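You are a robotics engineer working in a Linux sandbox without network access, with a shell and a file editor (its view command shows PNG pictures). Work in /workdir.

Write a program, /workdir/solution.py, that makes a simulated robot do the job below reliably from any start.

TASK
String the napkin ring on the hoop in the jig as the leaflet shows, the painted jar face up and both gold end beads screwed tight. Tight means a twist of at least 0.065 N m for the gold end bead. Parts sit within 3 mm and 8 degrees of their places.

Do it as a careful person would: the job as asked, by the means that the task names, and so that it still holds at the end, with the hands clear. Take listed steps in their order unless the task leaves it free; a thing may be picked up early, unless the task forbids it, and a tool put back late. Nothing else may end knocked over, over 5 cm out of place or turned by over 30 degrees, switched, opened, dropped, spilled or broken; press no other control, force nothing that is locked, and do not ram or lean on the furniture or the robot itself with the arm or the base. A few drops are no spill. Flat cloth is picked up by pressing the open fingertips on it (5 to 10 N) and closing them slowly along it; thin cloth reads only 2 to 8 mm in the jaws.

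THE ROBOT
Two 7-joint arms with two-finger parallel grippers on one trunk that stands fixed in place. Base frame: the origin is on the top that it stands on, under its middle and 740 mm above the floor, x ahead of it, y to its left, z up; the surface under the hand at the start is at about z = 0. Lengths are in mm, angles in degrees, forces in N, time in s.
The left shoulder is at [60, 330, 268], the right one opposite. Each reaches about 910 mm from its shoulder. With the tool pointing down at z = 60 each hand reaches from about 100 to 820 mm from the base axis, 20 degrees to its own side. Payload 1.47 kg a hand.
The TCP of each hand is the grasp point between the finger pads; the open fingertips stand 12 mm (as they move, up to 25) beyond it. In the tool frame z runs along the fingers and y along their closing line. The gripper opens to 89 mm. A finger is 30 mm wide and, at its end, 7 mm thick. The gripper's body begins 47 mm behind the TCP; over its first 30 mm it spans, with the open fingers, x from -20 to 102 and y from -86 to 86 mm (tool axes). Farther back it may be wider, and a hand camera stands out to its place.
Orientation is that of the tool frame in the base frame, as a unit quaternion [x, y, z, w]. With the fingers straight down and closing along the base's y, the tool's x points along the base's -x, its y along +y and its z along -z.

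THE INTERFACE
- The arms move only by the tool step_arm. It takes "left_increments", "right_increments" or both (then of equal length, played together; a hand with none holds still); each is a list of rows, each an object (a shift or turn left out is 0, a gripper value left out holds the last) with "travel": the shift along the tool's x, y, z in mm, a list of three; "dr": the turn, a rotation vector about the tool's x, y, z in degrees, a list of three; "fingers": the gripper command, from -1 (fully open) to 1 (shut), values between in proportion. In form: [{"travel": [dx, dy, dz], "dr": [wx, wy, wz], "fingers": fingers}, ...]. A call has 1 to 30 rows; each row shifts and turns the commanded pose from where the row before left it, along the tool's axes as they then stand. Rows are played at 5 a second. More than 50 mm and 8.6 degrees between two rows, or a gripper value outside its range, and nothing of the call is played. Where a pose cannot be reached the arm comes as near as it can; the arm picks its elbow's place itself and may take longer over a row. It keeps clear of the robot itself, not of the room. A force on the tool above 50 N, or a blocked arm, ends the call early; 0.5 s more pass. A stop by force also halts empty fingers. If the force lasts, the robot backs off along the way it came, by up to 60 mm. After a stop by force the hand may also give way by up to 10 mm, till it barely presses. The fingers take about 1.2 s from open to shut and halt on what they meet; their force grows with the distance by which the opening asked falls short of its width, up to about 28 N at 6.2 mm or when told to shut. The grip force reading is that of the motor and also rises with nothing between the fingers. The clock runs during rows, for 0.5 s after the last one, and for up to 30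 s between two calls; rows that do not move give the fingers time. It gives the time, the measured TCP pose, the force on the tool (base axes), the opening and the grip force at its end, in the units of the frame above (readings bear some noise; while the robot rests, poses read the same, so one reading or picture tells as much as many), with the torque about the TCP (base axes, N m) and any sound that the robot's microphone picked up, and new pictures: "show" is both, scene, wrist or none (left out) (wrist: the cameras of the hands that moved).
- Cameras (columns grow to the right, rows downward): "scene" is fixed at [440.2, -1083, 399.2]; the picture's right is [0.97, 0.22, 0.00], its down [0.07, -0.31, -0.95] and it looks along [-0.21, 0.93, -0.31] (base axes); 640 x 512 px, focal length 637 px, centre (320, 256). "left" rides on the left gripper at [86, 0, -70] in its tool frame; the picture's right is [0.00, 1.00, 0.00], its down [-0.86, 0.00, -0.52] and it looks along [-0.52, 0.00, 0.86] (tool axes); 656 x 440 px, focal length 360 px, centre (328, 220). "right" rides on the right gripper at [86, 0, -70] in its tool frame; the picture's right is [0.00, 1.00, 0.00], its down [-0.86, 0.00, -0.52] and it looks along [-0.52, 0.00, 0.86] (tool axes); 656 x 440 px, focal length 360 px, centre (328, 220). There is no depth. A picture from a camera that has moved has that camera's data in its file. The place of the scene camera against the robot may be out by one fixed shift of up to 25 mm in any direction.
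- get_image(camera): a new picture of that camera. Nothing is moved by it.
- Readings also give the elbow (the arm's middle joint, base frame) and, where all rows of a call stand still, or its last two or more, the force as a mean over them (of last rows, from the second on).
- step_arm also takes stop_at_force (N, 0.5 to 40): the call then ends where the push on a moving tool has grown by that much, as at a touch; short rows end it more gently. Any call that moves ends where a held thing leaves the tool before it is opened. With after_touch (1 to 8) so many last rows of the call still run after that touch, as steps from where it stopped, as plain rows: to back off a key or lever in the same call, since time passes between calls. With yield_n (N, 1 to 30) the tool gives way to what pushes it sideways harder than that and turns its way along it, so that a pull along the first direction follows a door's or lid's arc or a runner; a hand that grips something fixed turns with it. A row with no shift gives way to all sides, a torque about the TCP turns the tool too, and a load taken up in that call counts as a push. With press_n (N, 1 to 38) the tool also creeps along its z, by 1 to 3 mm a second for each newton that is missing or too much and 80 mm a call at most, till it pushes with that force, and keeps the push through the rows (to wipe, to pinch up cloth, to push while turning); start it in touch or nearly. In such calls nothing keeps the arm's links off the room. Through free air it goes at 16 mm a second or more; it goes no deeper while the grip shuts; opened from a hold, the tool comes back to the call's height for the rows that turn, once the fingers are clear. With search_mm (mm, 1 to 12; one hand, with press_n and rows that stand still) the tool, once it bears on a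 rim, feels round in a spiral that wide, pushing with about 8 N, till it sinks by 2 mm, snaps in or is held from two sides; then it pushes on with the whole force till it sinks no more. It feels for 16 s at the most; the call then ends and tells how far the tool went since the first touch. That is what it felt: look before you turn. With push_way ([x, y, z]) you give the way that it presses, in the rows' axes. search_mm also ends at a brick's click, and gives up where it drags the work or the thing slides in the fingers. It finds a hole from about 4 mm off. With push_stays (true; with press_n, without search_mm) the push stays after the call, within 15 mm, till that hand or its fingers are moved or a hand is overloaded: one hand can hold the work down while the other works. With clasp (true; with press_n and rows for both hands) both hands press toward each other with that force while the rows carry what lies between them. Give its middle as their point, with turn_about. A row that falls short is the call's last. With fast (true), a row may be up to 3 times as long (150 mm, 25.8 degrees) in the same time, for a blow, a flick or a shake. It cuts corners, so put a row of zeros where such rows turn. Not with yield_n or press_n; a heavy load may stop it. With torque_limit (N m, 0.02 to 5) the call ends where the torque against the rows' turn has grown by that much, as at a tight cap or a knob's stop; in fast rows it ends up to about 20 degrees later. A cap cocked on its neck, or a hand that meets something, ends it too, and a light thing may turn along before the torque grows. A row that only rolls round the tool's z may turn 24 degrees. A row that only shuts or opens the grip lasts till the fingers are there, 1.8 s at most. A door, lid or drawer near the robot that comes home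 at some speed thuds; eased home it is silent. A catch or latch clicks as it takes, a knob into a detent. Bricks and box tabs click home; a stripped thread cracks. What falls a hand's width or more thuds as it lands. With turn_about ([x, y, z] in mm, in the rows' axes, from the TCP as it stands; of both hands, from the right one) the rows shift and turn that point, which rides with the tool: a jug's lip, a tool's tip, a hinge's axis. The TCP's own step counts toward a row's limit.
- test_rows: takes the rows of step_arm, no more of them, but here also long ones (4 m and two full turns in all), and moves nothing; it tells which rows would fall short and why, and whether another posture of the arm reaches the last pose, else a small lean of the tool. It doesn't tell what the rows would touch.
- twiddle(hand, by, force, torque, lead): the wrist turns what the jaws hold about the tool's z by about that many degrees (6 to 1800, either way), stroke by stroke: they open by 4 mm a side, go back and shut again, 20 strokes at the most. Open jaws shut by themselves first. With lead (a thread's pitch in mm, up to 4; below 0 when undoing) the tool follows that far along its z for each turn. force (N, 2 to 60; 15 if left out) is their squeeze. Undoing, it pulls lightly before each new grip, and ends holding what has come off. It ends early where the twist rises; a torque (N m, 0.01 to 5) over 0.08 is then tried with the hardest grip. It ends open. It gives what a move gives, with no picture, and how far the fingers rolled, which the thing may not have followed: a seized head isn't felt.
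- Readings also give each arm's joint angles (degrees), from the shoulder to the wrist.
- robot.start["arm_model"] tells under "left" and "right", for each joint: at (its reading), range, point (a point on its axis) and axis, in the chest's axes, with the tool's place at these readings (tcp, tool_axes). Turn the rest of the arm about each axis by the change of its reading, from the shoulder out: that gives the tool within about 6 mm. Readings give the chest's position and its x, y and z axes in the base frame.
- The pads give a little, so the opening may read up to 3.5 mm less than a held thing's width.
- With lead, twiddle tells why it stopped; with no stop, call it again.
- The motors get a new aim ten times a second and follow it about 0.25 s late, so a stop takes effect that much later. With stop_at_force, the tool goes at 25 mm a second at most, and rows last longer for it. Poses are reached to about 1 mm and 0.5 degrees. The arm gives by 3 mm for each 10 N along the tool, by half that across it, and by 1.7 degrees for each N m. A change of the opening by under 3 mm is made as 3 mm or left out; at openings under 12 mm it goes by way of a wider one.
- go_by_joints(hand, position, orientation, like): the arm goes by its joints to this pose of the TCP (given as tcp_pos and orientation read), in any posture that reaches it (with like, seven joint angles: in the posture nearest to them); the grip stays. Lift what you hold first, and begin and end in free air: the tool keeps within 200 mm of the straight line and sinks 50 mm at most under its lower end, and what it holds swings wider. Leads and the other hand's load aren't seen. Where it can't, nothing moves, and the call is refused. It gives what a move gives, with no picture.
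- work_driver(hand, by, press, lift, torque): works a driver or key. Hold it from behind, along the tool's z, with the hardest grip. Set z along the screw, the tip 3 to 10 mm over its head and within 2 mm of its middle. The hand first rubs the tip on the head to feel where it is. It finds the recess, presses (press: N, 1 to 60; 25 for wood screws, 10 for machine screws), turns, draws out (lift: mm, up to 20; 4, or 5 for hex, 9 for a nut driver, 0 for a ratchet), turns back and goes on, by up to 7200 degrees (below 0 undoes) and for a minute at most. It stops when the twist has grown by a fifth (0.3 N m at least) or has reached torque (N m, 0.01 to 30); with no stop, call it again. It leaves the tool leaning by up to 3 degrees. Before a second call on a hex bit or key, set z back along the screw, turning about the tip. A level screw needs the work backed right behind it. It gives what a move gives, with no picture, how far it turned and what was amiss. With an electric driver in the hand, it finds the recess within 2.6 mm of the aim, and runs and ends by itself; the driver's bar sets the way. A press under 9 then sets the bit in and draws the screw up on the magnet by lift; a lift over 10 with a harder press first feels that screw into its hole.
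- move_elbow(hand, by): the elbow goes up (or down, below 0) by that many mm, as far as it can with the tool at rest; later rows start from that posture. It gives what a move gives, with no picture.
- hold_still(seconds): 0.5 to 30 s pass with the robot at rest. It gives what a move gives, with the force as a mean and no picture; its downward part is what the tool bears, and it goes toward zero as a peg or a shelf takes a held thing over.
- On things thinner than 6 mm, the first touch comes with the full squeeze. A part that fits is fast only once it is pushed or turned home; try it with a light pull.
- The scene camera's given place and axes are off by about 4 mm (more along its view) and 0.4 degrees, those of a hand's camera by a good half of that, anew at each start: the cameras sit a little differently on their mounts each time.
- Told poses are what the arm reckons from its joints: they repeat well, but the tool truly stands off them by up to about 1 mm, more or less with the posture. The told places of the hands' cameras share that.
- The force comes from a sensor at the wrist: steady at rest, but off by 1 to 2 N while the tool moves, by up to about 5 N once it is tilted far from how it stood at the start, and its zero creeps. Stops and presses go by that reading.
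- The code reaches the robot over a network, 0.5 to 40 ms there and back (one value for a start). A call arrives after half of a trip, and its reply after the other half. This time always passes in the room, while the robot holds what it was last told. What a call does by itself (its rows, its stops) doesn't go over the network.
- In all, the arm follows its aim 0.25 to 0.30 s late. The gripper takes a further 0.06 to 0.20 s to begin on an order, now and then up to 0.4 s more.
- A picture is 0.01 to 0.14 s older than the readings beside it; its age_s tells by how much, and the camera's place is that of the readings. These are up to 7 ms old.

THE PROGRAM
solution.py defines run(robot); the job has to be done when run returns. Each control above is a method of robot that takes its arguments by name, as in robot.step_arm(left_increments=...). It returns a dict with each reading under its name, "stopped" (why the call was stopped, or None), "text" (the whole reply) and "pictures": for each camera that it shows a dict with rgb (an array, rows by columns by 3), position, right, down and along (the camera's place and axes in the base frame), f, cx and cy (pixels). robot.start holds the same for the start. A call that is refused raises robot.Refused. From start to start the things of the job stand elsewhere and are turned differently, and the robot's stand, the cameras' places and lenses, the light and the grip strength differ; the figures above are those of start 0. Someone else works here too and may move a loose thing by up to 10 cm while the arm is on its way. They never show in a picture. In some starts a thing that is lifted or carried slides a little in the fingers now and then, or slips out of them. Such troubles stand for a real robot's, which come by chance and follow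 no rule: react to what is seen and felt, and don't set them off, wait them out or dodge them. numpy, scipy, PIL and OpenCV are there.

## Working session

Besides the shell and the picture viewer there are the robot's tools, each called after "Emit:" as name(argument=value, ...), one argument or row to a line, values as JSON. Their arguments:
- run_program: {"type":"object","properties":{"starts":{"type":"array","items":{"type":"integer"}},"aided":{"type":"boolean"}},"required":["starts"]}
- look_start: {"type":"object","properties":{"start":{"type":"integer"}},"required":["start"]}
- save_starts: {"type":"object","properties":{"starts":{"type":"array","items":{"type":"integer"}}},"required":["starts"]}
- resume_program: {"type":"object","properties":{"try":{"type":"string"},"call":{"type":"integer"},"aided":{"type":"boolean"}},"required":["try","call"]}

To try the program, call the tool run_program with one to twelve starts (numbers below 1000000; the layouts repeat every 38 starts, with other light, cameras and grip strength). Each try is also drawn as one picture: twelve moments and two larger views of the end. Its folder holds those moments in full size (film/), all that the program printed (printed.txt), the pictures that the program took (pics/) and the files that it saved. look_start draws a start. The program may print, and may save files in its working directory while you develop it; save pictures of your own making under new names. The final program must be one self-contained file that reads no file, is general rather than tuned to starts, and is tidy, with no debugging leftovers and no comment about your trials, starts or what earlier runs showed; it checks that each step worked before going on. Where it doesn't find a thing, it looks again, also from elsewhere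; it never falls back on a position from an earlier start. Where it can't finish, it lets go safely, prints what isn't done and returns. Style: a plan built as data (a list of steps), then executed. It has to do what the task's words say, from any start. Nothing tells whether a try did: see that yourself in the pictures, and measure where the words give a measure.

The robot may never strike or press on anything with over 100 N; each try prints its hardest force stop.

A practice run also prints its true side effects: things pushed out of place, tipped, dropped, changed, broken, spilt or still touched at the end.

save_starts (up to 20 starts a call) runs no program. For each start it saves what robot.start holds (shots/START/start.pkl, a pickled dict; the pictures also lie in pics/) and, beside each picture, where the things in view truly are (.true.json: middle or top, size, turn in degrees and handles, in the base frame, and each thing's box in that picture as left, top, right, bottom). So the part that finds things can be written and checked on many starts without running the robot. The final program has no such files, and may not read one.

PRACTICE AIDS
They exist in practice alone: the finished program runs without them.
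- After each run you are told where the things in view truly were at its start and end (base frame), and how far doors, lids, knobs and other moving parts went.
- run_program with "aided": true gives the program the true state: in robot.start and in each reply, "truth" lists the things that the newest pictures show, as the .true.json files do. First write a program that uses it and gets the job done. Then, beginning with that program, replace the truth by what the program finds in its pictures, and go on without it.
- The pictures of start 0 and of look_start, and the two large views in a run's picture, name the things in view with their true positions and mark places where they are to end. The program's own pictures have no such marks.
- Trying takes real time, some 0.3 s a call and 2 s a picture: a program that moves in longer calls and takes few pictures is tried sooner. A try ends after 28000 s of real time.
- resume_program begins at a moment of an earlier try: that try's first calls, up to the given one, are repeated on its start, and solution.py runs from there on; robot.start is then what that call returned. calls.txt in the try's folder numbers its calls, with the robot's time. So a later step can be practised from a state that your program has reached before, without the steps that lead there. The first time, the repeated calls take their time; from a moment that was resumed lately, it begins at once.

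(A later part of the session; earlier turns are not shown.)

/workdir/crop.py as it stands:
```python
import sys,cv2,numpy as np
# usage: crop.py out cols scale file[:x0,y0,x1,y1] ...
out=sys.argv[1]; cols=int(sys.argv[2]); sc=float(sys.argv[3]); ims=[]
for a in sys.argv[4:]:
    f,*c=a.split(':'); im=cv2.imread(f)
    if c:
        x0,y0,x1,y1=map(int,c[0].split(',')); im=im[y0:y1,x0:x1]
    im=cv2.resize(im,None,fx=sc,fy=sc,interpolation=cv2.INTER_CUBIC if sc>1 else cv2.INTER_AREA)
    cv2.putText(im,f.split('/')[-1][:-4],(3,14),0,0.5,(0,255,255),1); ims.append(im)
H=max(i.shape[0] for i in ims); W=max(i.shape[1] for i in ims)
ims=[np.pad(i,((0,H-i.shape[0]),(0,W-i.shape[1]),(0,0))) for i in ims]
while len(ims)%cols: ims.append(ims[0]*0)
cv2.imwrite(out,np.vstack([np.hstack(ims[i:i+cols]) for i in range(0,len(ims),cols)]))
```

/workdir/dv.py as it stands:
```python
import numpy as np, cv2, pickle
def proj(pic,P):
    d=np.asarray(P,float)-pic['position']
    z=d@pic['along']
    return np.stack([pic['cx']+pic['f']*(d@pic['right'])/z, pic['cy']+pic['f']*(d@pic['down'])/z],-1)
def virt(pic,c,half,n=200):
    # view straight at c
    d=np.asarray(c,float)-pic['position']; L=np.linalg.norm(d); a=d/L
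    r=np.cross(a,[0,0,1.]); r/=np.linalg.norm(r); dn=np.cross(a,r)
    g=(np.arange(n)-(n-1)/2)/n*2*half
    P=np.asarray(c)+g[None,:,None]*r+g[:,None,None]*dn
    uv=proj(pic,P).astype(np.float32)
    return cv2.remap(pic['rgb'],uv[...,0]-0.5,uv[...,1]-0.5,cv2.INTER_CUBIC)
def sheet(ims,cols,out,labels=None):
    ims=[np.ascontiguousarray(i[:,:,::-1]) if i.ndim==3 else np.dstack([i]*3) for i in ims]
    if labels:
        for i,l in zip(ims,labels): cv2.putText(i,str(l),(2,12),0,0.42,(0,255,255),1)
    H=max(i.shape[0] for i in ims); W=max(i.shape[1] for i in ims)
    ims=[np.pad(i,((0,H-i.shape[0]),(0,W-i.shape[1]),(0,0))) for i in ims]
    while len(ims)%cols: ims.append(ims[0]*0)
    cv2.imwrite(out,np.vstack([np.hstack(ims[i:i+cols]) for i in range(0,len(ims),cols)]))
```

Emit:
run_program(
  starts=[18],
)

```text
start 18: the program ran to its end; ended at 19 s after 28 calls; force stops 0; side effects: none; picture: runs/006_start18/film.png
truly, at the start (base frame, mm): white bead middle [116.0, -31.0, 22.0], turned -26.0 degrees; blue bead middle [239.0, -120.0, 8.0], turned 72.0 degrees; blue bead middle [73.0, 27.0, 8.0], turned -135.0 degrees; white bead middle [406.0, -143.0, 8.0], turned 10.0 degrees; jar medallion middle [470.0, -252.0, 22.0], turned -27.0 degrees; gold end bead middle [252.0, -192.0, 6.0], turned 62.0 degrees; gold end bead middle [563.0, -320.0, 6.0], turned -128.0 degrees; napkin ring leaflet middle [575.0, -106.0, 133.0], turned -49.0 degrees; medallion board middle [458.0, -276.0, 10.0], turned -27.0 degrees; brass hoop middle [308.0, -209.0, 46.0], turned -45.0 degrees; pink bead middle [206.0, -75.0, 22.0], turned -26.0 degrees; pink bead middle [184.0, -6.0, 22.0], turned -26.0 degrees
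truly, at the end (base frame, mm): white bead middle [116.0, -31.0, 22.0], turned -26.0 degrees; blue bead middle [239.0, -120.0, 8.0], turned 72.0 degrees; blue bead middle [73.0, 27.0, 8.0], turned -135.0 degrees; white bead middle [406.0, -143.0, 8.0], turned 10.0 degrees; jar medallion middle [470.0, -252.0, 22.0], turned -27.0 degrees; gold end bead middle [252.0, -192.0, 6.0], turned 62.0 degrees; gold end bead middle [563.0, -320.0, 6.0], turned -128.0 degrees; medallion board middle [458.0, -276.0, 10.0], turned -27.0 degrees; brass hoop middle [308.0, -209.0, 46.0], turned -45.0 degrees; napkin ring leaflet middle [575.0, -106.0, 133.0], turned -49.0 degrees; pink bead middle [184.0, -6.0, 22.0], turned -26.0 degrees; pink bead middle [206.0, -75.0, 22.0], turned -26.0 degrees; bead board middle [172.0, -29.0, 12.0], turned -26.0 degrees
e last pose)", 'pictures': {}}
TEST [900, 0, 30] {'stopped': None, 'text': "left hand would fall short: row 1 (row 1: the arm would meet the robot's body; short by 627.0 mm and 19.0 degrees; no clear posture reaches the last pose from here)", 'left hand would fall short': "row 1 (row 1: the arm would meet the robot's body; short by 627.0 mm and 19.0 degrees; no clear posture reaches the last pose from here)", 'pictures': {}}
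TEST [0, 0, 100] {'stopped': None, 'text': "left hand would fall short: row 1 (row 1: the arm would meet the robot's body; short by 44.0 mm and 2.0 degrees; no clear posture reaches the last pose from here)", 'left hand would fall short': "row 1 (row 1: the arm would meet the robot's body; short by 44.0 mm and 2.0 degrees; no clear posture reaches the last pose from here)", 'pictures': {}}
TEST [350, 200, 130] {'stopped': None, 'text': 'every row is in reach', 'every row is in reach': '', 'pictures': {}}
TEST [32, -203, 30] {'stopped': None, 'text': "left hand would fall short: row 1 (row 1: the arm would meet the robot's body; short by 446.0 mm and 60.0 degrees; no clear posture reaches the last pose from here; it does with the tool turned by [-30.0, 0.0, 0.0] degrees about the base axes)", 'left hand would fall short': "row 1 (row 1: the arm would meet the robot's body; short by 446.0 mm and 60.0 degrees; no clear posture reaches the last pose from here; it does with the tool turned by [-30.0, 0.0, 0.0] degrees about the base axes)", 'pictures': {}}
TEST [350, 200, -50] {'stopped': None, 'text': "left hand would fall short: row 1 (row 1: the arm would meet the robot's body; short by 378.0 mm and 19.0 degrees; another posture of the arm reaches the last pose)", 'left hand would fall short': "row 1 (row 1: the arm would meet the robot's body; short by 378.0 mm and 19.0 degrees; another posture of the arm reaches the last pose)", 'pictures': {}}
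move left [350 200 330] err [ 24.2 -29.8  -4.4] [ -0.1   0.1 -79.3] w 88.8 F [-0.4, -0.1, 0.1] t 16.9 [-12.3, 103.2, 157.0, 113.0, -69.8, 156.1, -175.6]
move left [280 150 330] err [94.2 20.2 -4.4] [ -0.1   0.1 -79.3] w 88.8 F [-0.3, 0.0, 0.2] t 17.6 [-12.3, 103.2, 157.0, 113.1, -69.8, 156.1, -175.6]
move left [280 100 330] err [94.2 70.2 -4.4] [ 21.3 -25.7 -77.2] w 88.8 F [-0.5, -0.3, 0.0] t 18.4 [-12.3, 103.2, 157.0, 113.1, -69.8, 156.1, -175.6]
move left [280 100 330] err [94.2 70.2 -4.4] [-10.5  12.6 -78.8] w 88.8 F [-0.5, -0.1, 0.2] t 19.2 [-12.3, 103.2, 157.0, 113.1, -69.8, 156.1, -175.6]
```

```bash
cd /workdir; D=$(ls -d runs/* | tail -1); cut -c1-700 $D/printed.txt; python3 crop.py v/a.png 2 1 $D/pics/000_scene.png $(ls $D/pics/*left.png | tail -3)
```

```text
move left [350 200 330] err [ 25.1 -29.3  -3.3] [ -0.1  -0.1 -19.8] w 88.8 F [-0.3, -0.1, 0.1] t 4.5 [-12.3, 103.0, 157.1, 112.8, -69.9, 156.1, -175.3]
zero 5.2 [374.2, 170.1, 326.9] [0.77, 0.638, 0.001, 0.001] [-12.2, 103.0, 157.1, 112.9, -69.8, 156.1, -175.5] [353.9, 373.1, 248.9]
zero 6.0 [374.3, 170.2, 326.9] [0.77, 0.638, 0.001, 0.001] [-12.2, 103.0, 157.1, 112.8, -69.8, 156.1, -175.5] [353.9, 373.1, 248.9]
zero 6.8 [374.3, 170.2, 326.9] [0.77, 0.638, 0.001, 0.001] [-12.2, 103.0, 157.1, 112.9, -69.8, 156.1, -175.5] [353.9, 373.1, 248.9]
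x0.3 7.6 [374.3, 170.2, 326.9] [0.77, 0.638, 0.001, 0.001] [-12.2, 103.0, 157.1, 112.8, -69.8, 156.1, -175.5] [353.9, 373.1, 248.9]
x0.3 8.3 [375.3, 170.6, 326.7] [0.77, 0.638, 0.001, 0.001] [-12.3, 103.0, 157.1, 112.8, -69.9, 156.2, -175.7] [353.9, 373.1, 248.9]
x0.3 9.1 [375.2, 170.6, 326.6] [0.77, 0.638, 0.001, 0.001] [-12.3, 103.0, 157.1, 112.8, -69.9, 156.2, -175.7] [353.9, 373.1, 248.9]
x-0.3 9.9 [375.2, 170.5, 326.7] [0.77, 0.638, 0.001, 0.001] [-12.3, 103.0, 157.1, 112.8, -69.9, 156.2, -175.7] [353.9, 373.1, 248.9]
x-0.3 10.7 [375.2, 170.6, 326.7] [0.77, 0.638, 0.001, 0.001] [-12.3, 103.0, 157.1, 112.8, -69.9, 156.2, -175.7] [353.9, 373.1, 248.9]
x-0.3 11.4 [374.3, 169.9, 326.5] [0.77, 0.638, 0.001, 0.001] [-12.2, 103.0, 157.1, 112.9, -69.8, 156.1, -175.5] [353.9, 373.1, 248.9]
hold 12.9 [374.4, 169.9, 326.5] [0.77, 0.638, 0.001, 0.001] [-12.2, 103.0, 157.1, 112.9, -69.8, 156.1, -175.5] [353.9, 373.1, 248.9]
move left [350 200 130] err [ 24.2 -29.8 195.5] [ -0.2   0.  -19.3] w 88.8 F [-0.2, -0.4, 0.2] t 13.7 [-12.3, 103.2, 157.0, 113.1, -69.8, 156.1, -175.6]
zero 14.5 [374.2, 170.2, 325.6] [0.77, 0.638, 0.001, 0.001] [-12.3, 103.2, 157.0, 113.0, -69.8, 156.1, -175.6] [354.0, 372.9, 247.8]
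zero 15.3 [374.1, 170.2, 325.6] [0.77, 0.638, 0.001, 0.001] [-12.3, 103.2, 157.0, 113.1, -69.8, 156.1, -175.6] [354.0, 372.9, 247.8]
zero 16.0 [374.2, 170.2, 325.6] [0.77, 0.638, 0.001, 0.001] [-12.3, 103.2, 157.0, 113.0, -69.8, 156.1, -175.6] [354.0, 372.9, 247.8]
TEST [400, 200, 130] {'stopped': None, 'text': "left hand would fall short: row 1 (row 1: the arm would meet the robot's body; short by 200.0 mm and 19.0 degrees; another posture of the arm reaches the last pose)", 'left hand would fall short': "row 1 (row 1: the arm would meet the robot's body; short by 200.0 mm and 19.0 degrees; another posture of the arm reaches the last pose)", 'pictures': {}}
TEST [900, 0, 30] {'stopped': None, 'text': "left hand would fall short: row 1 (row 1: the arm would meet the robot's body; short by 627.0 mm and 19.0 degrees; no clear posture reaches the last pose from here)", 'left hand would fall short': "row 1 (row 1: the arm would meet the robot's body; short by 627.0 mm and 19.0 degrees; no clear posture reaches the last pose from here)", 'pictures': {}}
TEST [0, 0, 100] {'stopped': None, 'text': "left hand would fall short: row 1 (row 1: the arm would meet the robot's body; short by 44.0 mm and 2.0 degrees; no clear posture reaches the last pose from here)", 'left hand would fall short': "row 1 (row 1: the arm would meet the robot's body; short by 44.0 mm and 2.0 degrees; no clear posture reaches the last pose from here)", 'pictures': {}}
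TEST [350, 200, 130] {'stopped': None, 'text': 'every row is in reach', 'every row is in reach': '', 'pictures': {}}
TEST [32, -203, 30] {'stopped': None, 'text': "left hand would fall short: row 1 (row 1: the arm would meet the robot's body; short by 446.0 mm and 60.0 degrees; no clear posture reaches the last pose from here; it does with the tool turned by [-30.0, 0.0, 0.0] degrees about the base axes)", 'left hand would fall short': "row 1 (row 1: the arm would meet the robot's body; short by 446.0 mm and 60.0 degrees; no clear posture reaches the last pose from here; it does with the tool turned by [-30.0, 0.0, 0.0] degrees about the base axes)", 'pictures': {}}
TEST [350, 200, -50] {'stopped': None, 'text': "left hand would fall short: row 1 (row 1: the arm would meet the robot's body; short by 378.0 mm and 19.0 degrees; another posture of the arm reaches the last pose)", 'left hand would fall short': "row 1 (row 1: the arm would meet the robot's body; short by 378.0 mm and 19.0 degrees; another posture of the arm reaches the last pose)", 'pictures': {}}
move left [350 200 330] err [ 24.2 -29.8  -4.4] [ -0.1   0.1 -79.3] w 88.8 F [-0.4, -0.1, 0.1] t 16.9 [-12.3, 103.2, 157.0, 113.0, -69.8, 156.1, -175.6]
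move left [280 150 330] err [94.2 20.2 -4.4] [ -0.1   0.1 -79.3] w 88.8 F [-0.3, 0.0, 0.2] t 17.6 [-12.3, 103.2, 157.0, 113.1, -69.8, 156.1, -175.6]
move left [280 100 330] err [94.2 70.2 -4.4] [ 21.3 -25.7 -77.2] w 88.8 F [-0.5, -0.3, 0.0] t 18.4 [-12.3, 103.2, 157.0, 113.1, -69.8, 156.1, -175.6]
move left [280 100 330] err [94.2 70.2 -4.4] [-10.5  12.6 -78.8] w 88.8 F [-0.5, -0.1, 0.2] t 19.2 [-12.3, 103.2, 157.0, 113.1, -69.8, 156.1, -175.6]
```

View /workdir/v/a.png

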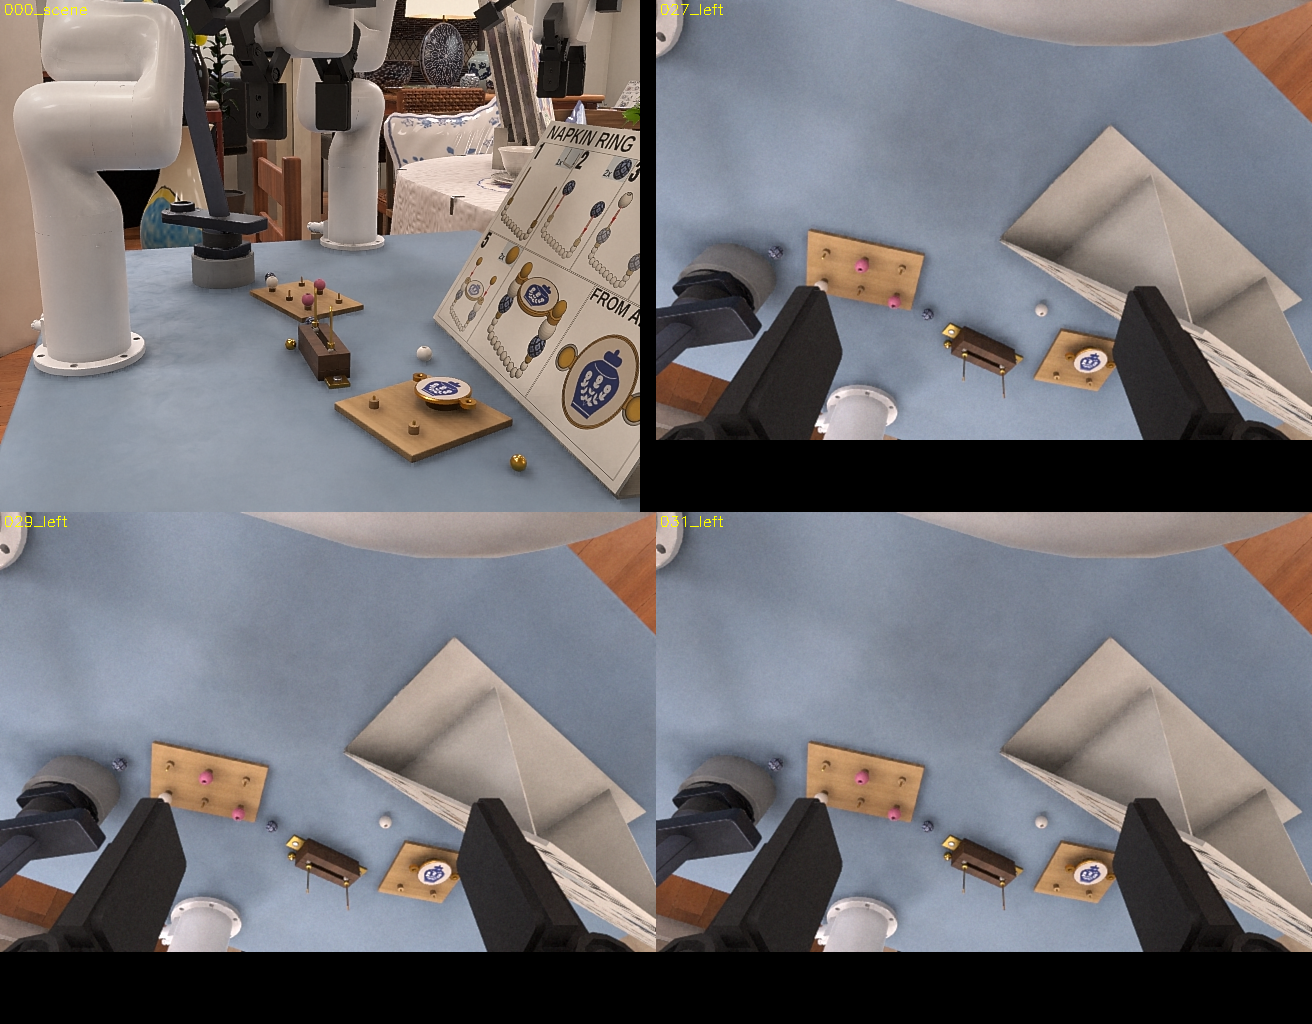

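```bash
cd /workdir; cat > kin0.py <<'E'
import numpy as np,pickle
from scipy.spatial.transform import Rotation as Rot
for s in (0,1,5):
  d=pickle.load(open(f'shots/{s}/start.pkl','rb'))
  for h in ('left','right'):
    m=d['arm_model'][h]; P=np.array(m['point'],float); A=np.array(m['axis'],float); A/=np.linalg.norm(A,axis=1)[:,None]
    R=np.eye(3); t=np.zeros(3); P0=[];A0=[]
    for p,a,q in zip(P,A,m['at']):
        P0.append(R@p+t); A0.append(R@a)
        Ri=Rot.from_rotvec(-a*np.radians(q)).as_matrix()
        t=t+R@(p-Ri@p); R=R@Ri
    print(h,np.round(P0,1).tolist(),np.round(A0,2).tolist(),np.round(R@m['tcp']+t,1),np.round(R@np.array(m['tool_axes']).T,2).tolist())
E
python3 kin0.py | head -3
cat > mast.py <<'E'
from dv import *
def box(lo,hi):
    c=np.array([[x,y,z] for x in (lo[0],hi[0]) for y in (lo[1],hi[1]) for z in (lo[2],hi[2])],float)
    return [(c[i],c[j]) for i in range(8) for j in range(i) if bin(i^j).count('1')==1]
def cyl(c,r,z0,z1):
    a=np.linspace(0,2*np.pi,17); E=[]
    for z in (z0,z1):
        p=np.stack([c[0]+r*np.cos(a),c[1]+r*np.sin(a),0*a+z],1); E+=list(zip(p[:-1],p[1:]))
    return E
E=cyl((0,0),42,0,40)+box((-85,-22,88),(60,22,100))+[(np.array([0,0,100.]),np.array([0,0,600.]))]+cyl((60,-330),63,0,10)+cyl((60,330),63,0,10)
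ims=[]
for s in (7,10,2,9,34,5):
    pic=pickle.load(open(f'shots/{s}/start.pkl','rb'))['pictures']['scene']
    im=cv2.resize(pic['rgb'],None,fx=2,fy=2,interpolation=cv2.INTER_CUBIC)
    for a,b in E:
        cv2.line(im,tuple((2*proj(pic,a)).astype(int)),tuple((2*proj(pic,b)).astype(int)),(0,255,0),1)
    u,v=(2*proj(pic,[0,0,130])).astype(int)
    u=np.clip(u,220,1280-220); v=np.clip(v,260,1024-240)
    ims.append(im[v-260:v+240,u-220:u+220])
sheet(ims,3,'v/a.png')
E
python3 mast.py
```

```text
left [[60.0, 330.0, 0.0], [60.0, 330.0, 0.0], [60.0, 330.0, 293.0], [112.6, 330.0, 293.0], [35.1, 330.0, 635.4], [35.1, 330.0, 635.4], [-40.9, 330.0, 732.4]] [[0.0, 0.0, -1.0], [0.0, 1.0, 0.0], [-0.0, -0.0, -1.0], [-0.0, 1.0, 0.0], [-0.0, 0.0, -1.0], [-0.0, 1.0, 0.0], [-0.0, 0.0, -1.0]] [-40.9 330.  882.2] [[-1.0, 0.0, 0.0], [-0.0, -1.0, -0.0], [0.0, -0.0, 1.0]]
right [[60.0, -330.0, 0.0], [60.0, -330.0, 0.0], [60.0, -329.9, 293.0], [112.4, -330.0, 293.0], [34.9, -330.0, 635.6], [34.9, -330.0, 635.6], [-41.1, -330.0, 732.5]] [[0.0, 0.0, 1.0], [-0.0, 1.0, 0.0], [0.0, -0.0, 1.0], [-0.0, 1.0, -0.0], [-0.0, 0.0, 1.0], [-0.0, 1.0, -0.0], [-0.0, 0.0, 1.0]] [ -41.1 -330.   882.3] [[-1.0, 0.0, -0.0], [-0.0, -1.0, 0.0], [-0.0, 0.0, 1.0]]
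left [[60.0, 330.0, 0.0], [60.0, 330.0, 0.0], [60.0, 330.0, 293.0], [112.5, 330.0, 293.0], [35.1, 329.9, 635.5], [35.1, 329.9, 635.5], [-40.9, 330.0, 732.5]] [[0.0, 0.0, -1.0], [0.0, 1.0, 0.0], [-0.0, -0.0, -1.0], [-0.0, 1.0, -0.0], [-0.0, 0.0, -1.0], [-0.0, 1.0, 0.0], [-0.0, 0.0, -1.0]] [-40.9 329.9 882.3] [[-1.0, 0.0, 0.0], [-0.0, -1.0, -0.0], [0.0, -0.0, 1.0]]
```

View /workdir/v/a.png

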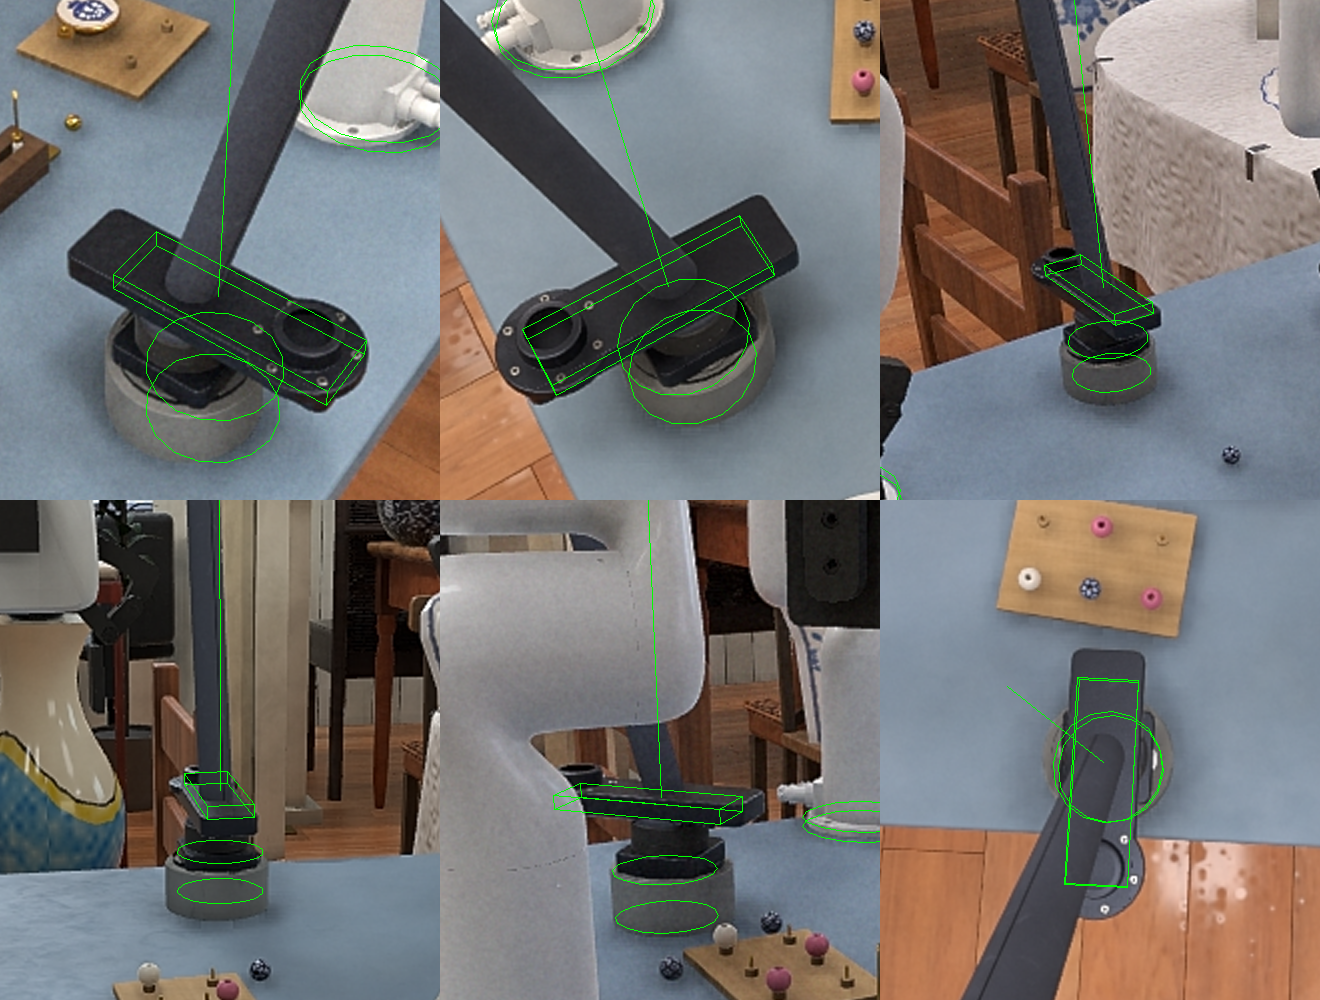

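```bash
cd /workdir; mkdir -p src; cat > src/k_test.py <<'E'
import numpy as np, pickle, math
from scipy.spatial.transform import Rotation

def turn(axis, deg):
    a = np.radians(np.asarray(deg, float))
    i, j = {"x": (1, 2), "y": (2, 0), "z": (0, 1)}[axis]
    R = np.tile(np.eye(3), a.shape + (1, 1))
    R[..., i, i] = R[..., j, j] = np.cos(a)
    R[..., j, i] = np.sin(a)
    R[..., i, j] = -np.sin(a)
    return R
def tool(yaw, lean=0.0):
    return turn("z", yaw) @ turn("y", lean) @ np.diag([-1.0, 1.0, -1.0])
def unit(v):
    return v / np.linalg.norm(v, axis=-1, keepdims=True)
def wrap(deg, period=360.0):
    return (deg + period / 2) % period - period / 2
def T(R): return np.swapaxes(R,-1,-2)
UPPER, FORE, WRIST = np.array([52.5, 0, 293.0]), np.array([-77.5, 0, 342.5]), np.array([-76.0, 0, 246.7])
class Kin:
    def __init__(s, start, hand):
        m = start["arm_model"][hand]
        s.shoulder = np.array(m["point"][0]) + start["chest position"]
        sign = np.sign(m["axis"][0][2])
        s.signs = np.array([sign, 1, sign, 1, sign, 1, sign])
        s.range = np.array(m["range"], float)
    def fk(s, q):
        q = np.asarray(q, float) * s.signs
        R3 = turn("z", q[..., 0]) @ turn("y", q[..., 1]) @ turn("z", q[..., 2])
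        R4 = R3 @ turn("y", q[..., 3])
        R6 = R4 @ turn("z", q[..., 4]) @ turn("y", q[..., 5])
        elbow = s.shoulder + R3 @ UPPER
        wrist = elbow + R4 @ FORE
        return wrist + R6 @ WRIST, R6 @ turn("z", q[..., 6] + 180), elbow, wrist
    def ik(s, p, R):
        q7 = np.arange(-168.0, 169.0, 3.0)
        R6 = R @ turn("z", -q7 - 180)
        reach = p - R6 @ WRIST - s.shoulder
        a, b = np.linalg.norm(UPPER), np.linalg.norm(FORE)
        cos = ((reach ** 2).sum(1) - a * a - b * b) / (2 * a * b)
        ok = np.abs(cos) < 1
        q7, R6, reach = q7[ok], R6[ok], reach[ok]
        q4 = np.degrees(np.arccos(cos[ok]) + np.arctan2(UPPER[0], UPPER[2]) - np.arctan2(FORE[0], FORE[2]))
        u0 = unit(UPPER + turn("y", q4) @ FORE)
        local = np.stack([u0, np.cross([0, 1.0, 0], u0), np.broadcast_to([0, 1.0, 0], u0.shape)], -1)
        fore = np.einsum("nij,ni->nj", local, turn("y", q4)[:, :, 2])
        u, hinge = unit(reach), R6[:, :, 1]
        along = (u * hinge).sum(1)
        e1 = unit(hinge - along[:, None] * u)
        cos = -fore[:, 0] * along / (fore[:, 1] * np.sqrt(1 - along ** 2))
        found = []
        for side in (1, -1):
            v = cos[:, None] * e1 + side * np.sqrt(np.clip(1 - cos ** 2, 0, 1))[:, None] * np.cross(u, e1)
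            R3 = np.stack([u, v, np.cross(v, u) * -1], -1) @ T(local)
            W = T(R3 @ turn("y", q4)) @ R6
            q = np.degrees([np.arctan2(R3[:, 1, 2], R3[:, 0, 2]), np.arccos(np.clip(R3[:, 2, 2], -1, 1)), np.arctan2(R3[:, 2, 1], -R3[:, 2, 0]),
                 np.radians(q4), np.arctan2(-W[:, 0, 1], W[:, 1, 1]), np.arctan2(-W[:, 2, 0], W[:, 2, 2]), np.radians(q7)]).T[np.abs(cos) <= 1]
            found += [q, wrap(q * [1, -1, 1, 1, 1, 1, 1] + [180, 0, 180, 0, 0, 0, 0])]
        q = np.vstack(found) * s.signs
        return q[((q > s.range[:, 0] + 3) & (q < s.range[:, 1] - 3)).all(1)]
    def best(s,p,R):
        q=s.ik(np.array(p,float),R)
        c=np.abs(q[:,2])+np.abs(q[:,4])
        return q[np.argmin(c)]
E
python3 - <<'E'
exec(open('/workdir/src/k_test.py').read())
d=pickle.load(open('/workdir/shots/0/start.pkl','rb'))
for h in ('left','right'):
    k=Kin(d,h); q=d[h+'_joint angles']; p,R,e,w=k.fk(q); print(p,d[h+'_tcp_pos'],e,d[h+'_elbow'],Rotation.from_matrix(R).as_quat())
    Q=k.ik(p,R); P,RR,_,_=k.fk(Q); print(len(Q),np.abs(P-p).max(),np.abs(RR-R).max(),Q[np.argmin(np.abs(Q-q).sum(1))].round(1),q, k.best(p,R).round(1))
E
cat src/k_test.py > solution.py; cat >> solution.py <<'E'
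def run(robot):
    h='left'; k=Kin(robot.start,h)
    def show(tag,r): print(tag,r['t'],r[h+'_tcp_pos'],r[h+'_orientation'],r[h+'_joint angles'],r['stopped'])
    def go(p,R):
        q=k.best(p,R)
        r=robot.go_by_joints(hand=h,position=list(p),orientation=Rotation.from_matrix(R).as_quat().tolist(),like=q.tolist())
        print(p,q.round(1)); show('go',r); return r
    r=go([350,100,330],tool(-200)); print(r['text'][-300:])
    go([350,100,330],tool(-60+25))
    go([350,100,130],tool(-220))
    go([350,105,130],tool(-220))
    st=lambda *rows: robot.step_arm(left_increments=list(rows))
    for i in range(2): show('zero',st({}))
    for d in (0.3,)*5+(-0.3,)*5: show('x%g'%d,st({'travel':[d,0,0]}))
    for d in (0.3,)*5+(-0.3,)*5: show('y%g'%d,st({'travel':[0,d,0]}))
    for d in (20,-20,20,-20): 
        show('z%g'%d,st({'travel':[0,0,d]})); show('zero',st({}))
    for d in (2,)*6: show('z%g'%d,st({'travel':[0,0,d]}))
E
```

```text
[389.43980792 -41.7574057  324.42873474] [388.9, -42.2, 324.7] [107.51422646 278.90337254 557.18948805] [106.9, 278.8, 557.2] [ 5.38927640e-04  9.99999823e-01 -1.81322024e-05  2.53320880e-04]
90 7.958078640513122e-13 2.26516938886534e-15 [  57.2    3.4   -9.1   97.1    0.5   79.5 -132. ] [42.4, 3.4, 6.3, 97.1, -0.4, 79.5, -131.3] [  57.2    3.4   -9.1   97.1    0.5   79.5 -132. ]
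[ 398.96071043 -501.79260186  344.4843082 ] [398.5, -501.7, 344.6] [  57.43377075 -247.68777679  553.84691771] [57.1, -247.9, 554.1] [-1.49149968e-04  9.99999105e-01 -1.82340111e-04  1.31719121e-03]
118 5.684341886080801e-13 1.2707933663702597e-15 [-68.  -23.7  32.7 116.8  12.7  83.5 141. ] [-68.0, -23.7, 32.7, 116.8, 12.7, 83.5, 141.0] [-2.710e+01 -1.920e+01  2.000e-01  1.172e+02  1.000e-01  8.190e+01
  1.530e+02]
```

Emit:
run_program(
  starts=[18],
  aided=true,
)

```text
start 18: the program ran to its end; ended at 41 s after 40 calls; force stops 0; side effects: none; picture: runs/007_start18/film.png
truly, at the start (base frame, mm): white bead middle [116.0, -31.0, 22.0], turned -26.0 degrees; blue bead middle [239.0, -120.0, 8.0], turned 72.0 degrees; blue bead middle [73.0, 27.0, 8.0], turned -135.0 degrees; white bead middle [406.0, -143.0, 8.0], turned 10.0 degrees; jar medallion middle [470.0, -252.0, 22.0], turned -27.0 degrees; gold end bead middle [252.0, -192.0, 6.0], turned 62.0 degrees; gold end bead middle [563.0, -320.0, 6.0], turned -128.0 degrees; napkin ring leaflet middle [575.0, -106.0, 133.0], turned -49.0 degrees; medallion board middle [458.0, -276.0, 10.0], turned -27.0 degrees; brass hoop middle [308.0, -209.0, 46.0], turned -45.0 degrees; pink bead middle [206.0, -75.0, 22.0], turned -26.0 degrees; pink bead middle [184.0, -6.0, 22.0], turned -26.0 degrees
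truly, at the end (base frame, mm): white bead middle [116.0, -31.0, 22.0], turned -26.0 degrees; blue bead middle [239.0, -120.0, 8.0], turned 72.0 degrees; blue bead middle [73.0, 27.0, 8.0], turned -135.0 degrees; white bead middle [406.0, -143.0, 8.0], turned 10.0 degrees; jar medallion middle [470.0, -252.0, 22.0], turned -27.0 degrees; gold end bead middle [252.0, -192.0, 6.0], turned 62.0 degrees; gold end bead middle [563.0, -320.0, 6.0], turned -128.0 degrees; pink bead middle [184.0, -6.0, 22.0], turned -26.0 degrees; pink bead middle [206.0, -75.0, 22.0], turned -26.0 degrees; bead board middle [172.0, -29.0, 12.0], turned -26.0 degrees; napkin ring leaflet middle [575.0, -106.0, 133.0], turned -49.0 degrees; medallion board middle [458.0, -276.0, 10.0], turned -27.0 degrees; brass hoop middle [308.0, -209.0, 46.0], turned -45.0 degrees
 [349.9, 104.4, 129.3] [0.939, -0.343, -0.001, 0.0] [33.7, -11.0, 4.2, 146.3, 1.1, 44.8, -3.0] None
y0.3 24.7 [349.8, 104.4, 129.3] [0.939, -0.343, -0.001, 0.0] [33.7, -11.0, 4.2, 146.3, 1.1, 44.8, -3.0] None
y0.3 25.5 [349.8, 104.4, 129.3] [0.939, -0.343, -0.001, 0.0] [33.7, -11.0, 4.2, 146.3, 1.1, 44.8, -3.0] None
y0.3 26.2 [349.0, 104.0, 129.4] [0.939, -0.343, -0.001, 0.0] [33.8, -11.1, 4.3, 146.4, 1.1, 44.8, -2.9] None
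y-0.3 27.0 [349.1, 104.0, 129.4] [0.939, -0.343, -0.001, 0.0] [33.7, -11.1, 4.3, 146.4, 1.1, 44.8, -2.9] None
y-0.3 27.8 [349.7, 104.6, 130.5] [0.94, -0.342, -0.001, 0.0] [33.7, -11.1, 4.2, 146.2, 1.1, 45.0, -3.0] None
y-0.3 28.6 [349.4, 104.4, 130.3] [0.939, -0.343, -0.001, 0.0] [33.7, -11.1, 4.3, 146.3, 1.1, 45.0, -3.0] None
y-0.3 29.3 [349.5, 104.4, 130.3] [0.939, -0.343, -0.001, 0.0] [33.7, -11.1, 4.3, 146.3, 1.1, 45.0, -3.0] None
y-0.3 30.1 [350.6, 105.0, 130.3] [0.94, -0.342, -0.001, 0.0] [33.6, -11.0, 4.2, 146.2, 1.1, 44.9, -3.1] None
z20 30.9 [349.9, 104.8, 110.2] [0.939, -0.343, -0.002, -0.001] [33.5, -8.4, 4.4, 147.5, 0.9, 41.1, -2.9] None
zero 31.6 [349.8, 104.9, 110.3] [0.939, -0.343, -0.001, 0.0] [33.5, -8.5, 4.4, 147.6, 0.9, 41.0, -2.9] None
z-20 32.4 [349.8, 104.7, 130.3] [0.94, -0.342, -0.001, 0.0] [33.5, -11.1, 4.4, 146.3, 1.1, 44.9, -3.1] None
zero 33.2 [349.7, 104.6, 130.2] [0.939, -0.343, -0.001, 0.0] [33.5, -11.1, 4.4, 146.2, 1.1, 44.9, -3.1] None
z20 34.0 [349.8, 104.9, 109.9] [0.939, -0.343, -0.002, -0.001] [33.4, -8.4, 4.5, 147.6, 1.0, 41.0, -2.9] None
zero 34.7 [349.8, 104.7, 110.3] [0.939, -0.343, -0.001, 0.0] [33.4, -8.5, 4.5, 147.6, 1.0, 41.0, -2.9] None
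z-20 35.5 [350.5, 105.0, 130.0] [0.94, -0.342, -0.001, 0.0] [33.3, -11.0, 4.5, 146.2, 1.2, 44.8, -3.2] None
zero 36.3 [350.1, 104.8, 129.9] [0.939, -0.343, -0.001, 0.0] [33.3, -11.0, 4.5, 146.2, 1.2, 44.9, -3.1] None
z2 37.0 [350.0, 104.4, 127.6] [0.939, -0.343, -0.002, -0.001] [33.3, -10.7, 4.6, 146.3, 1.2, 44.5, -3.1] None
z2 37.8 [350.0, 104.7, 125.7] [0.939, -0.343, -0.002, -0.001] [33.3, -10.5, 4.6, 146.5, 1.1, 44.1, -3.1] None
z2 38.6 [349.9, 104.8, 124.3] [0.939, -0.343, -0.002, -0.001] [33.3, -10.3, 4.6, 146.6, 1.1, 43.8, -3.1] None
z2 39.4 [349.7, 104.9, 122.2] [0.939, -0.343, -0.001, 0.0] [33.3, -10.1, 4.6, 146.8, 1.1, 43.4, -3.1] None
z2 40.1 [349.9, 104.9, 120.1] [0.939, -0.343, -0.002, -0.001] [33.3, -9.8, 4.6, 147.0, 1.1, 43.0, -3.0] None
z2 40.9 [349.8, 104.8, 118.0] [0.939, -0.343, -0.002, -0.001] [33.3, -9.5, 4.6, 147.1, 1.1, 42.6, -3.0] None
```

```bash
cd /workdir; D=$(ls -d runs/* | tail -1); cut -c1-200 $D/printed.txt | head -32; ls $D/film; head -8 $D/calls.txt | cut -c1-200
```

```text
[350, 100, 330] [ 37.  -21.1   1.1 121.2   0.4  79.9  18. ]
go 3.9 [350.1, 99.7, 330.3] [0.985, -0.174, 0.0, 0.001] [35.2, -21.1, 2.6, 121.1, 1.0, 80.0, 17.4] None
 [0.1, 0.1, 0.0]
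right_moment: [-0.02, 0.02, 0.0]
right_gripper_width: 88.8
right_finger_force: 0.0
right_joint angles: [-56.4, -36.8, 36.3, 132.5, 21.2, 79.2, 150.1]
right_elbow: [8.0, -194.9, 528.1]
chest position: [-0.1, -0.1, 268.0]
chest axes: [[1.0, 0.0, 0.0], [0.0, 1.0, 0.0], [0.0, 0.0, 1.0]]
[350, 100, 330] [  66.7  -23.3  -22.9  121.    -9.    80.7 -168. ]
go 8.3 [349.9, 100.2, 330.3] [0.299, 0.954, -0.001, 0.0] [64.2, -23.0, -20.9, 121.0, -8.0, 80.6, -168.7] None
[350, 100, 130] [ 31.5 -10.6   6.9 145.8   1.8  44.7  -3. ]
go 12.3 [349.8, 99.7, 129.5] [0.941, -0.34, -0.002, -0.001] [33.9, -10.4, 4.6, 145.7, 1.2, 44.8, -2.2] None
[350, 105, 130] [ 34.1 -11.1   3.7 146.4   1.   44.7  -3. ]
go 13.1 [349.8, 104.6, 129.7] [0.94, -0.342, -0.001, 0.0] [33.7, -11.1, 4.2, 146.3, 1.1, 44.8, -3.0] None
zero 13.9 [349.7, 104.4, 129.7] [0.939, -0.343, -0.001, 0.0] [33.7, -11.0, 4.2, 146.3, 1.1, 44.8, -3.0] None
zero 14.7 [349.7, 104.4, 129.6] [0.939, -0.343, -0.001, 0.0] [33.7, -11.0, 4.2, 146.3, 1.1, 44.8, -3.0] None
x0.3 15.4 [350.4, 105.0, 129.6] [0.94, -0.342, -0.001, 0.0] [33.6, -10.9, 4.1, 146.2, 1.1, 44.8, -3.1] None
x0.3 16.2 [350.4, 105.0, 129.6] [0.939, -0.343, -0.001, 0.0] [33.6, -11.0, 4.1, 146.2, 1.1, 44.8, -3.1] None
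x0.3 17.0 [350.8, 104.3, 129.7] [0.939, -0.343, -0.001, 0.0] [33.6, -10.8, 4.2, 146.1, 1.1, 44.8, -3.0] None
x0.3 17.7 [350.9, 104.3, 129.8] [0.939, -0.343, -0.001, 0.0] [33.6, -10.8, 4.2, 146.1, 1.1, 44.8, -3.1] None
x0.3 18.5 [350.9, 104.3, 129.8] [0.939, -0.343, -0.001, 0.0] [33.6, -10.8, 4.2, 146.1, 1.1, 44.8, -3.1] None
x-0.3 19.3 [350.9, 104.3, 129.8] [0.939, -0.343, -0.001, 0.0] [33.6, -10.8, 4.2, 146.1, 1.1, 44.8, -3.1] None
x-0.3 20.1 [350.9, 104.3, 129.8] [0.939, -0.343, -0.001, 0.0] [33.6, -10.8, 4.2, 146.1, 1.1, 44.8, -3.1] None
x-0.3 20.8 [350.9, 104.3, 129.8] [0.939, -0.343, -0.001, 0.0] [33.6, -10.8, 4.2, 146.1, 1.1, 44.8, -3.1] None
x-0.3 21.6 [350.6, 105.2, 129.5] [0.94, -0.342, -0.001, 0.0] [33.6, -11.0, 4.1, 146.3, 1.1, 44.8, -3.1] None
x-0.3 22.4 [350.6, 105.2, 129.5] [0.939, -0.343, -0.001, 0.0] [33.6, -10.9, 4.2, 146.2, 1.1, 44.8, -3.1] None
y0.3 23.1 [349.8, 104.4, 129.3] [0.939, -0.343, -0.001, 0.0] [33.7, -11.0, 4.2, 146.3, 1.1, 44.8, -3.0] None
y0.3 23.9 [349.9, 104.4, 129.3] [0.939, -0.343, -0.001, 0.0] [33.7, -11.0, 4.2, 146.3, 1.1, 44.8, -3.0] None
y0.3 24.7 [349.8, 104.4, 129.3] [0.939, -0.343, -0.001, 0.0] [33.7, -11.0, 4.2, 146.3, 1.1, 44.8, -3.0] None
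y0.3 25.5 [349.8, 104.4, 129.3] [0.939, -0.343, -0.001, 0.0] [33.7, -11.0, 4.2, 146.3, 1.1, 44.8, -3.0] None
00_0s.png
01_8s.png
02_8s.png
03_14s.png
04_19s.png
05_25s.png
06_25s.png
07_30s.png
08_36s.png
09_41s.png
10_41s.png
11_41s.png
1 3.9 s go_by_joints
2 8.3 s go_by_joints
3 12.3 s go_by_joints
4 13.1 s go_by_joints
5 13.9 s step_arm
6 14.7 s step_arm
7 15.4 s step_arm
8 16.2 s step_arm
```

```bash
cd /workdir; cat src/k_test.py > solution.py; cat >> solution.py <<'E'
def run(robot):
    h='right'; k=Kin(robot.start,h); L=[]
    def go(p,R):
        q=k.best(p,R)
        return robot.go_by_joints(hand=h,position=list(p),orientation=Rotation.from_matrix(R).as_quat().tolist(),like=q.tolist())
    cam=robot.start['pictures']['scene']; print(cam['position'],cam['along'])
    p=np.array(cam['position'])+np.array(cam['along'])*330; p[2]=190
    az=np.degrees(np.arctan2(cam['along'][1],cam['along'][0]))
    go([400,-500,330],tool(az))
    for yaw in (az,az+90):
        go(p,tool(yaw))
        for f in (0.4,-0.5):
            r=robot.step_arm(right_increments=[{'fingers':f},{}],show='scene'); L.append(r)
    pickle.dump(L,open('log.pkl','wb'))
E
```

```text
(no output)
```

Emit:
run_program(
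  starts=[18],
  aided=true,
)

```text
start 18: the program ran to its end; ended at 14 s after 7 calls; force stops 0; side effects: none; picture: runs/008_start18/film.png
truly, at the start (base frame, mm): white bead middle [116.0, -31.0, 22.0], turned -26.0 degrees; blue bead middle [239.0, -120.0, 8.0], turned 72.0 degrees; blue bead middle [73.0, 27.0, 8.0], turned -135.0 degrees; white bead middle [406.0, -143.0, 8.0], turned 10.0 degrees; jar medallion middle [470.0, -252.0, 22.0], turned -27.0 degrees; gold end bead middle [252.0, -192.0, 6.0], turned 62.0 degrees; gold end bead middle [563.0, -320.0, 6.0], turned -128.0 degrees; napkin ring leaflet middle [575.0, -106.0, 133.0], turned -49.0 degrees; medallion board middle [458.0, -276.0, 10.0], turned -27.0 degrees; brass hoop middle [308.0, -209.0, 46.0], turned -45.0 degrees; pink bead middle [206.0, -75.0, 22.0], turned -26.0 degrees; pink bead middle [184.0, -6.0, 22.0], turned -26.0 degrees
truly, at the end (base frame, mm): white bead middle [116.0, -31.0, 22.0], turned -26.0 degrees; blue bead middle [239.0, -120.0, 8.0], turned 72.0 degrees; blue bead middle [73.0, 27.0, 8.0], turned -135.0 degrees; white bead middle [406.0, -143.0, 8.0], turned 10.0 degrees; jar medallion middle [470.0, -252.0, 22.0], turned -27.0 degrees; gold end bead middle [252.0, -192.0, 6.0], turned 62.0 degrees; gold end bead middle [563.0, -320.0, 6.0], turned -128.0 degrees; napkin ring leaflet middle [575.0, -106.0, 133.0], turned -49.0 degrees; medallion board middle [458.0, -276.0, 10.0], turned -27.0 degrees; pink bead middle [206.0, -75.0, 22.0], turned -26.0 degrees
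[ 696.5 -851.9  312.7] [-0.4929  0.8322 -0.254 ]
```

```bash
cd /workdir; cat > grip.py <<'E'
from dv import *
import glob
from scipy.spatial.transform import Rotation
L=pickle.load(open(sorted(glob.glob('runs/*'))[-1]+'/log.pkl','rb'))
ims=[]
for i,r in enumerate(L[:3]):
    pic=r['pictures']['scene']; p=np.array(r['right_tcp_pos']); R=Rotation.from_quat(r['right_orientation']).as_matrix()
    g=np.arange(-110,110,0.5); z=np.arange(-190,40,0.5)
    e=R[:,1] if i<2 else R[:,0]
    P=p+g[None,:,None]*e+z[:,None,None]*R[:,2]
    uv=proj(pic,P).astype(np.float32)
    im=cv2.remap(pic['rgb'],uv[...,0],uv[...,1],cv2.INTER_CUBIC)
    im=(255*(im/255.)**0.6).astype(np.uint8)
    for a in range(-100,110,20): cv2.line(im,(int((a+110)*2),0),(int((a+110)*2),460),(0,255,0) if a else (255,0,0),1)
    for a in range(-180,40,20): cv2.line(im,(0,int((a+190)*2)),(440,int((a+190)*2)),(0,255,0) if a else (255,0,0),1)
    ims.append(im); print(r['right_gripper_width'])
sheet(ims,3,'v/a.png')
E
python3 grip.py
```

```text
26.4
66.5
26.4
```

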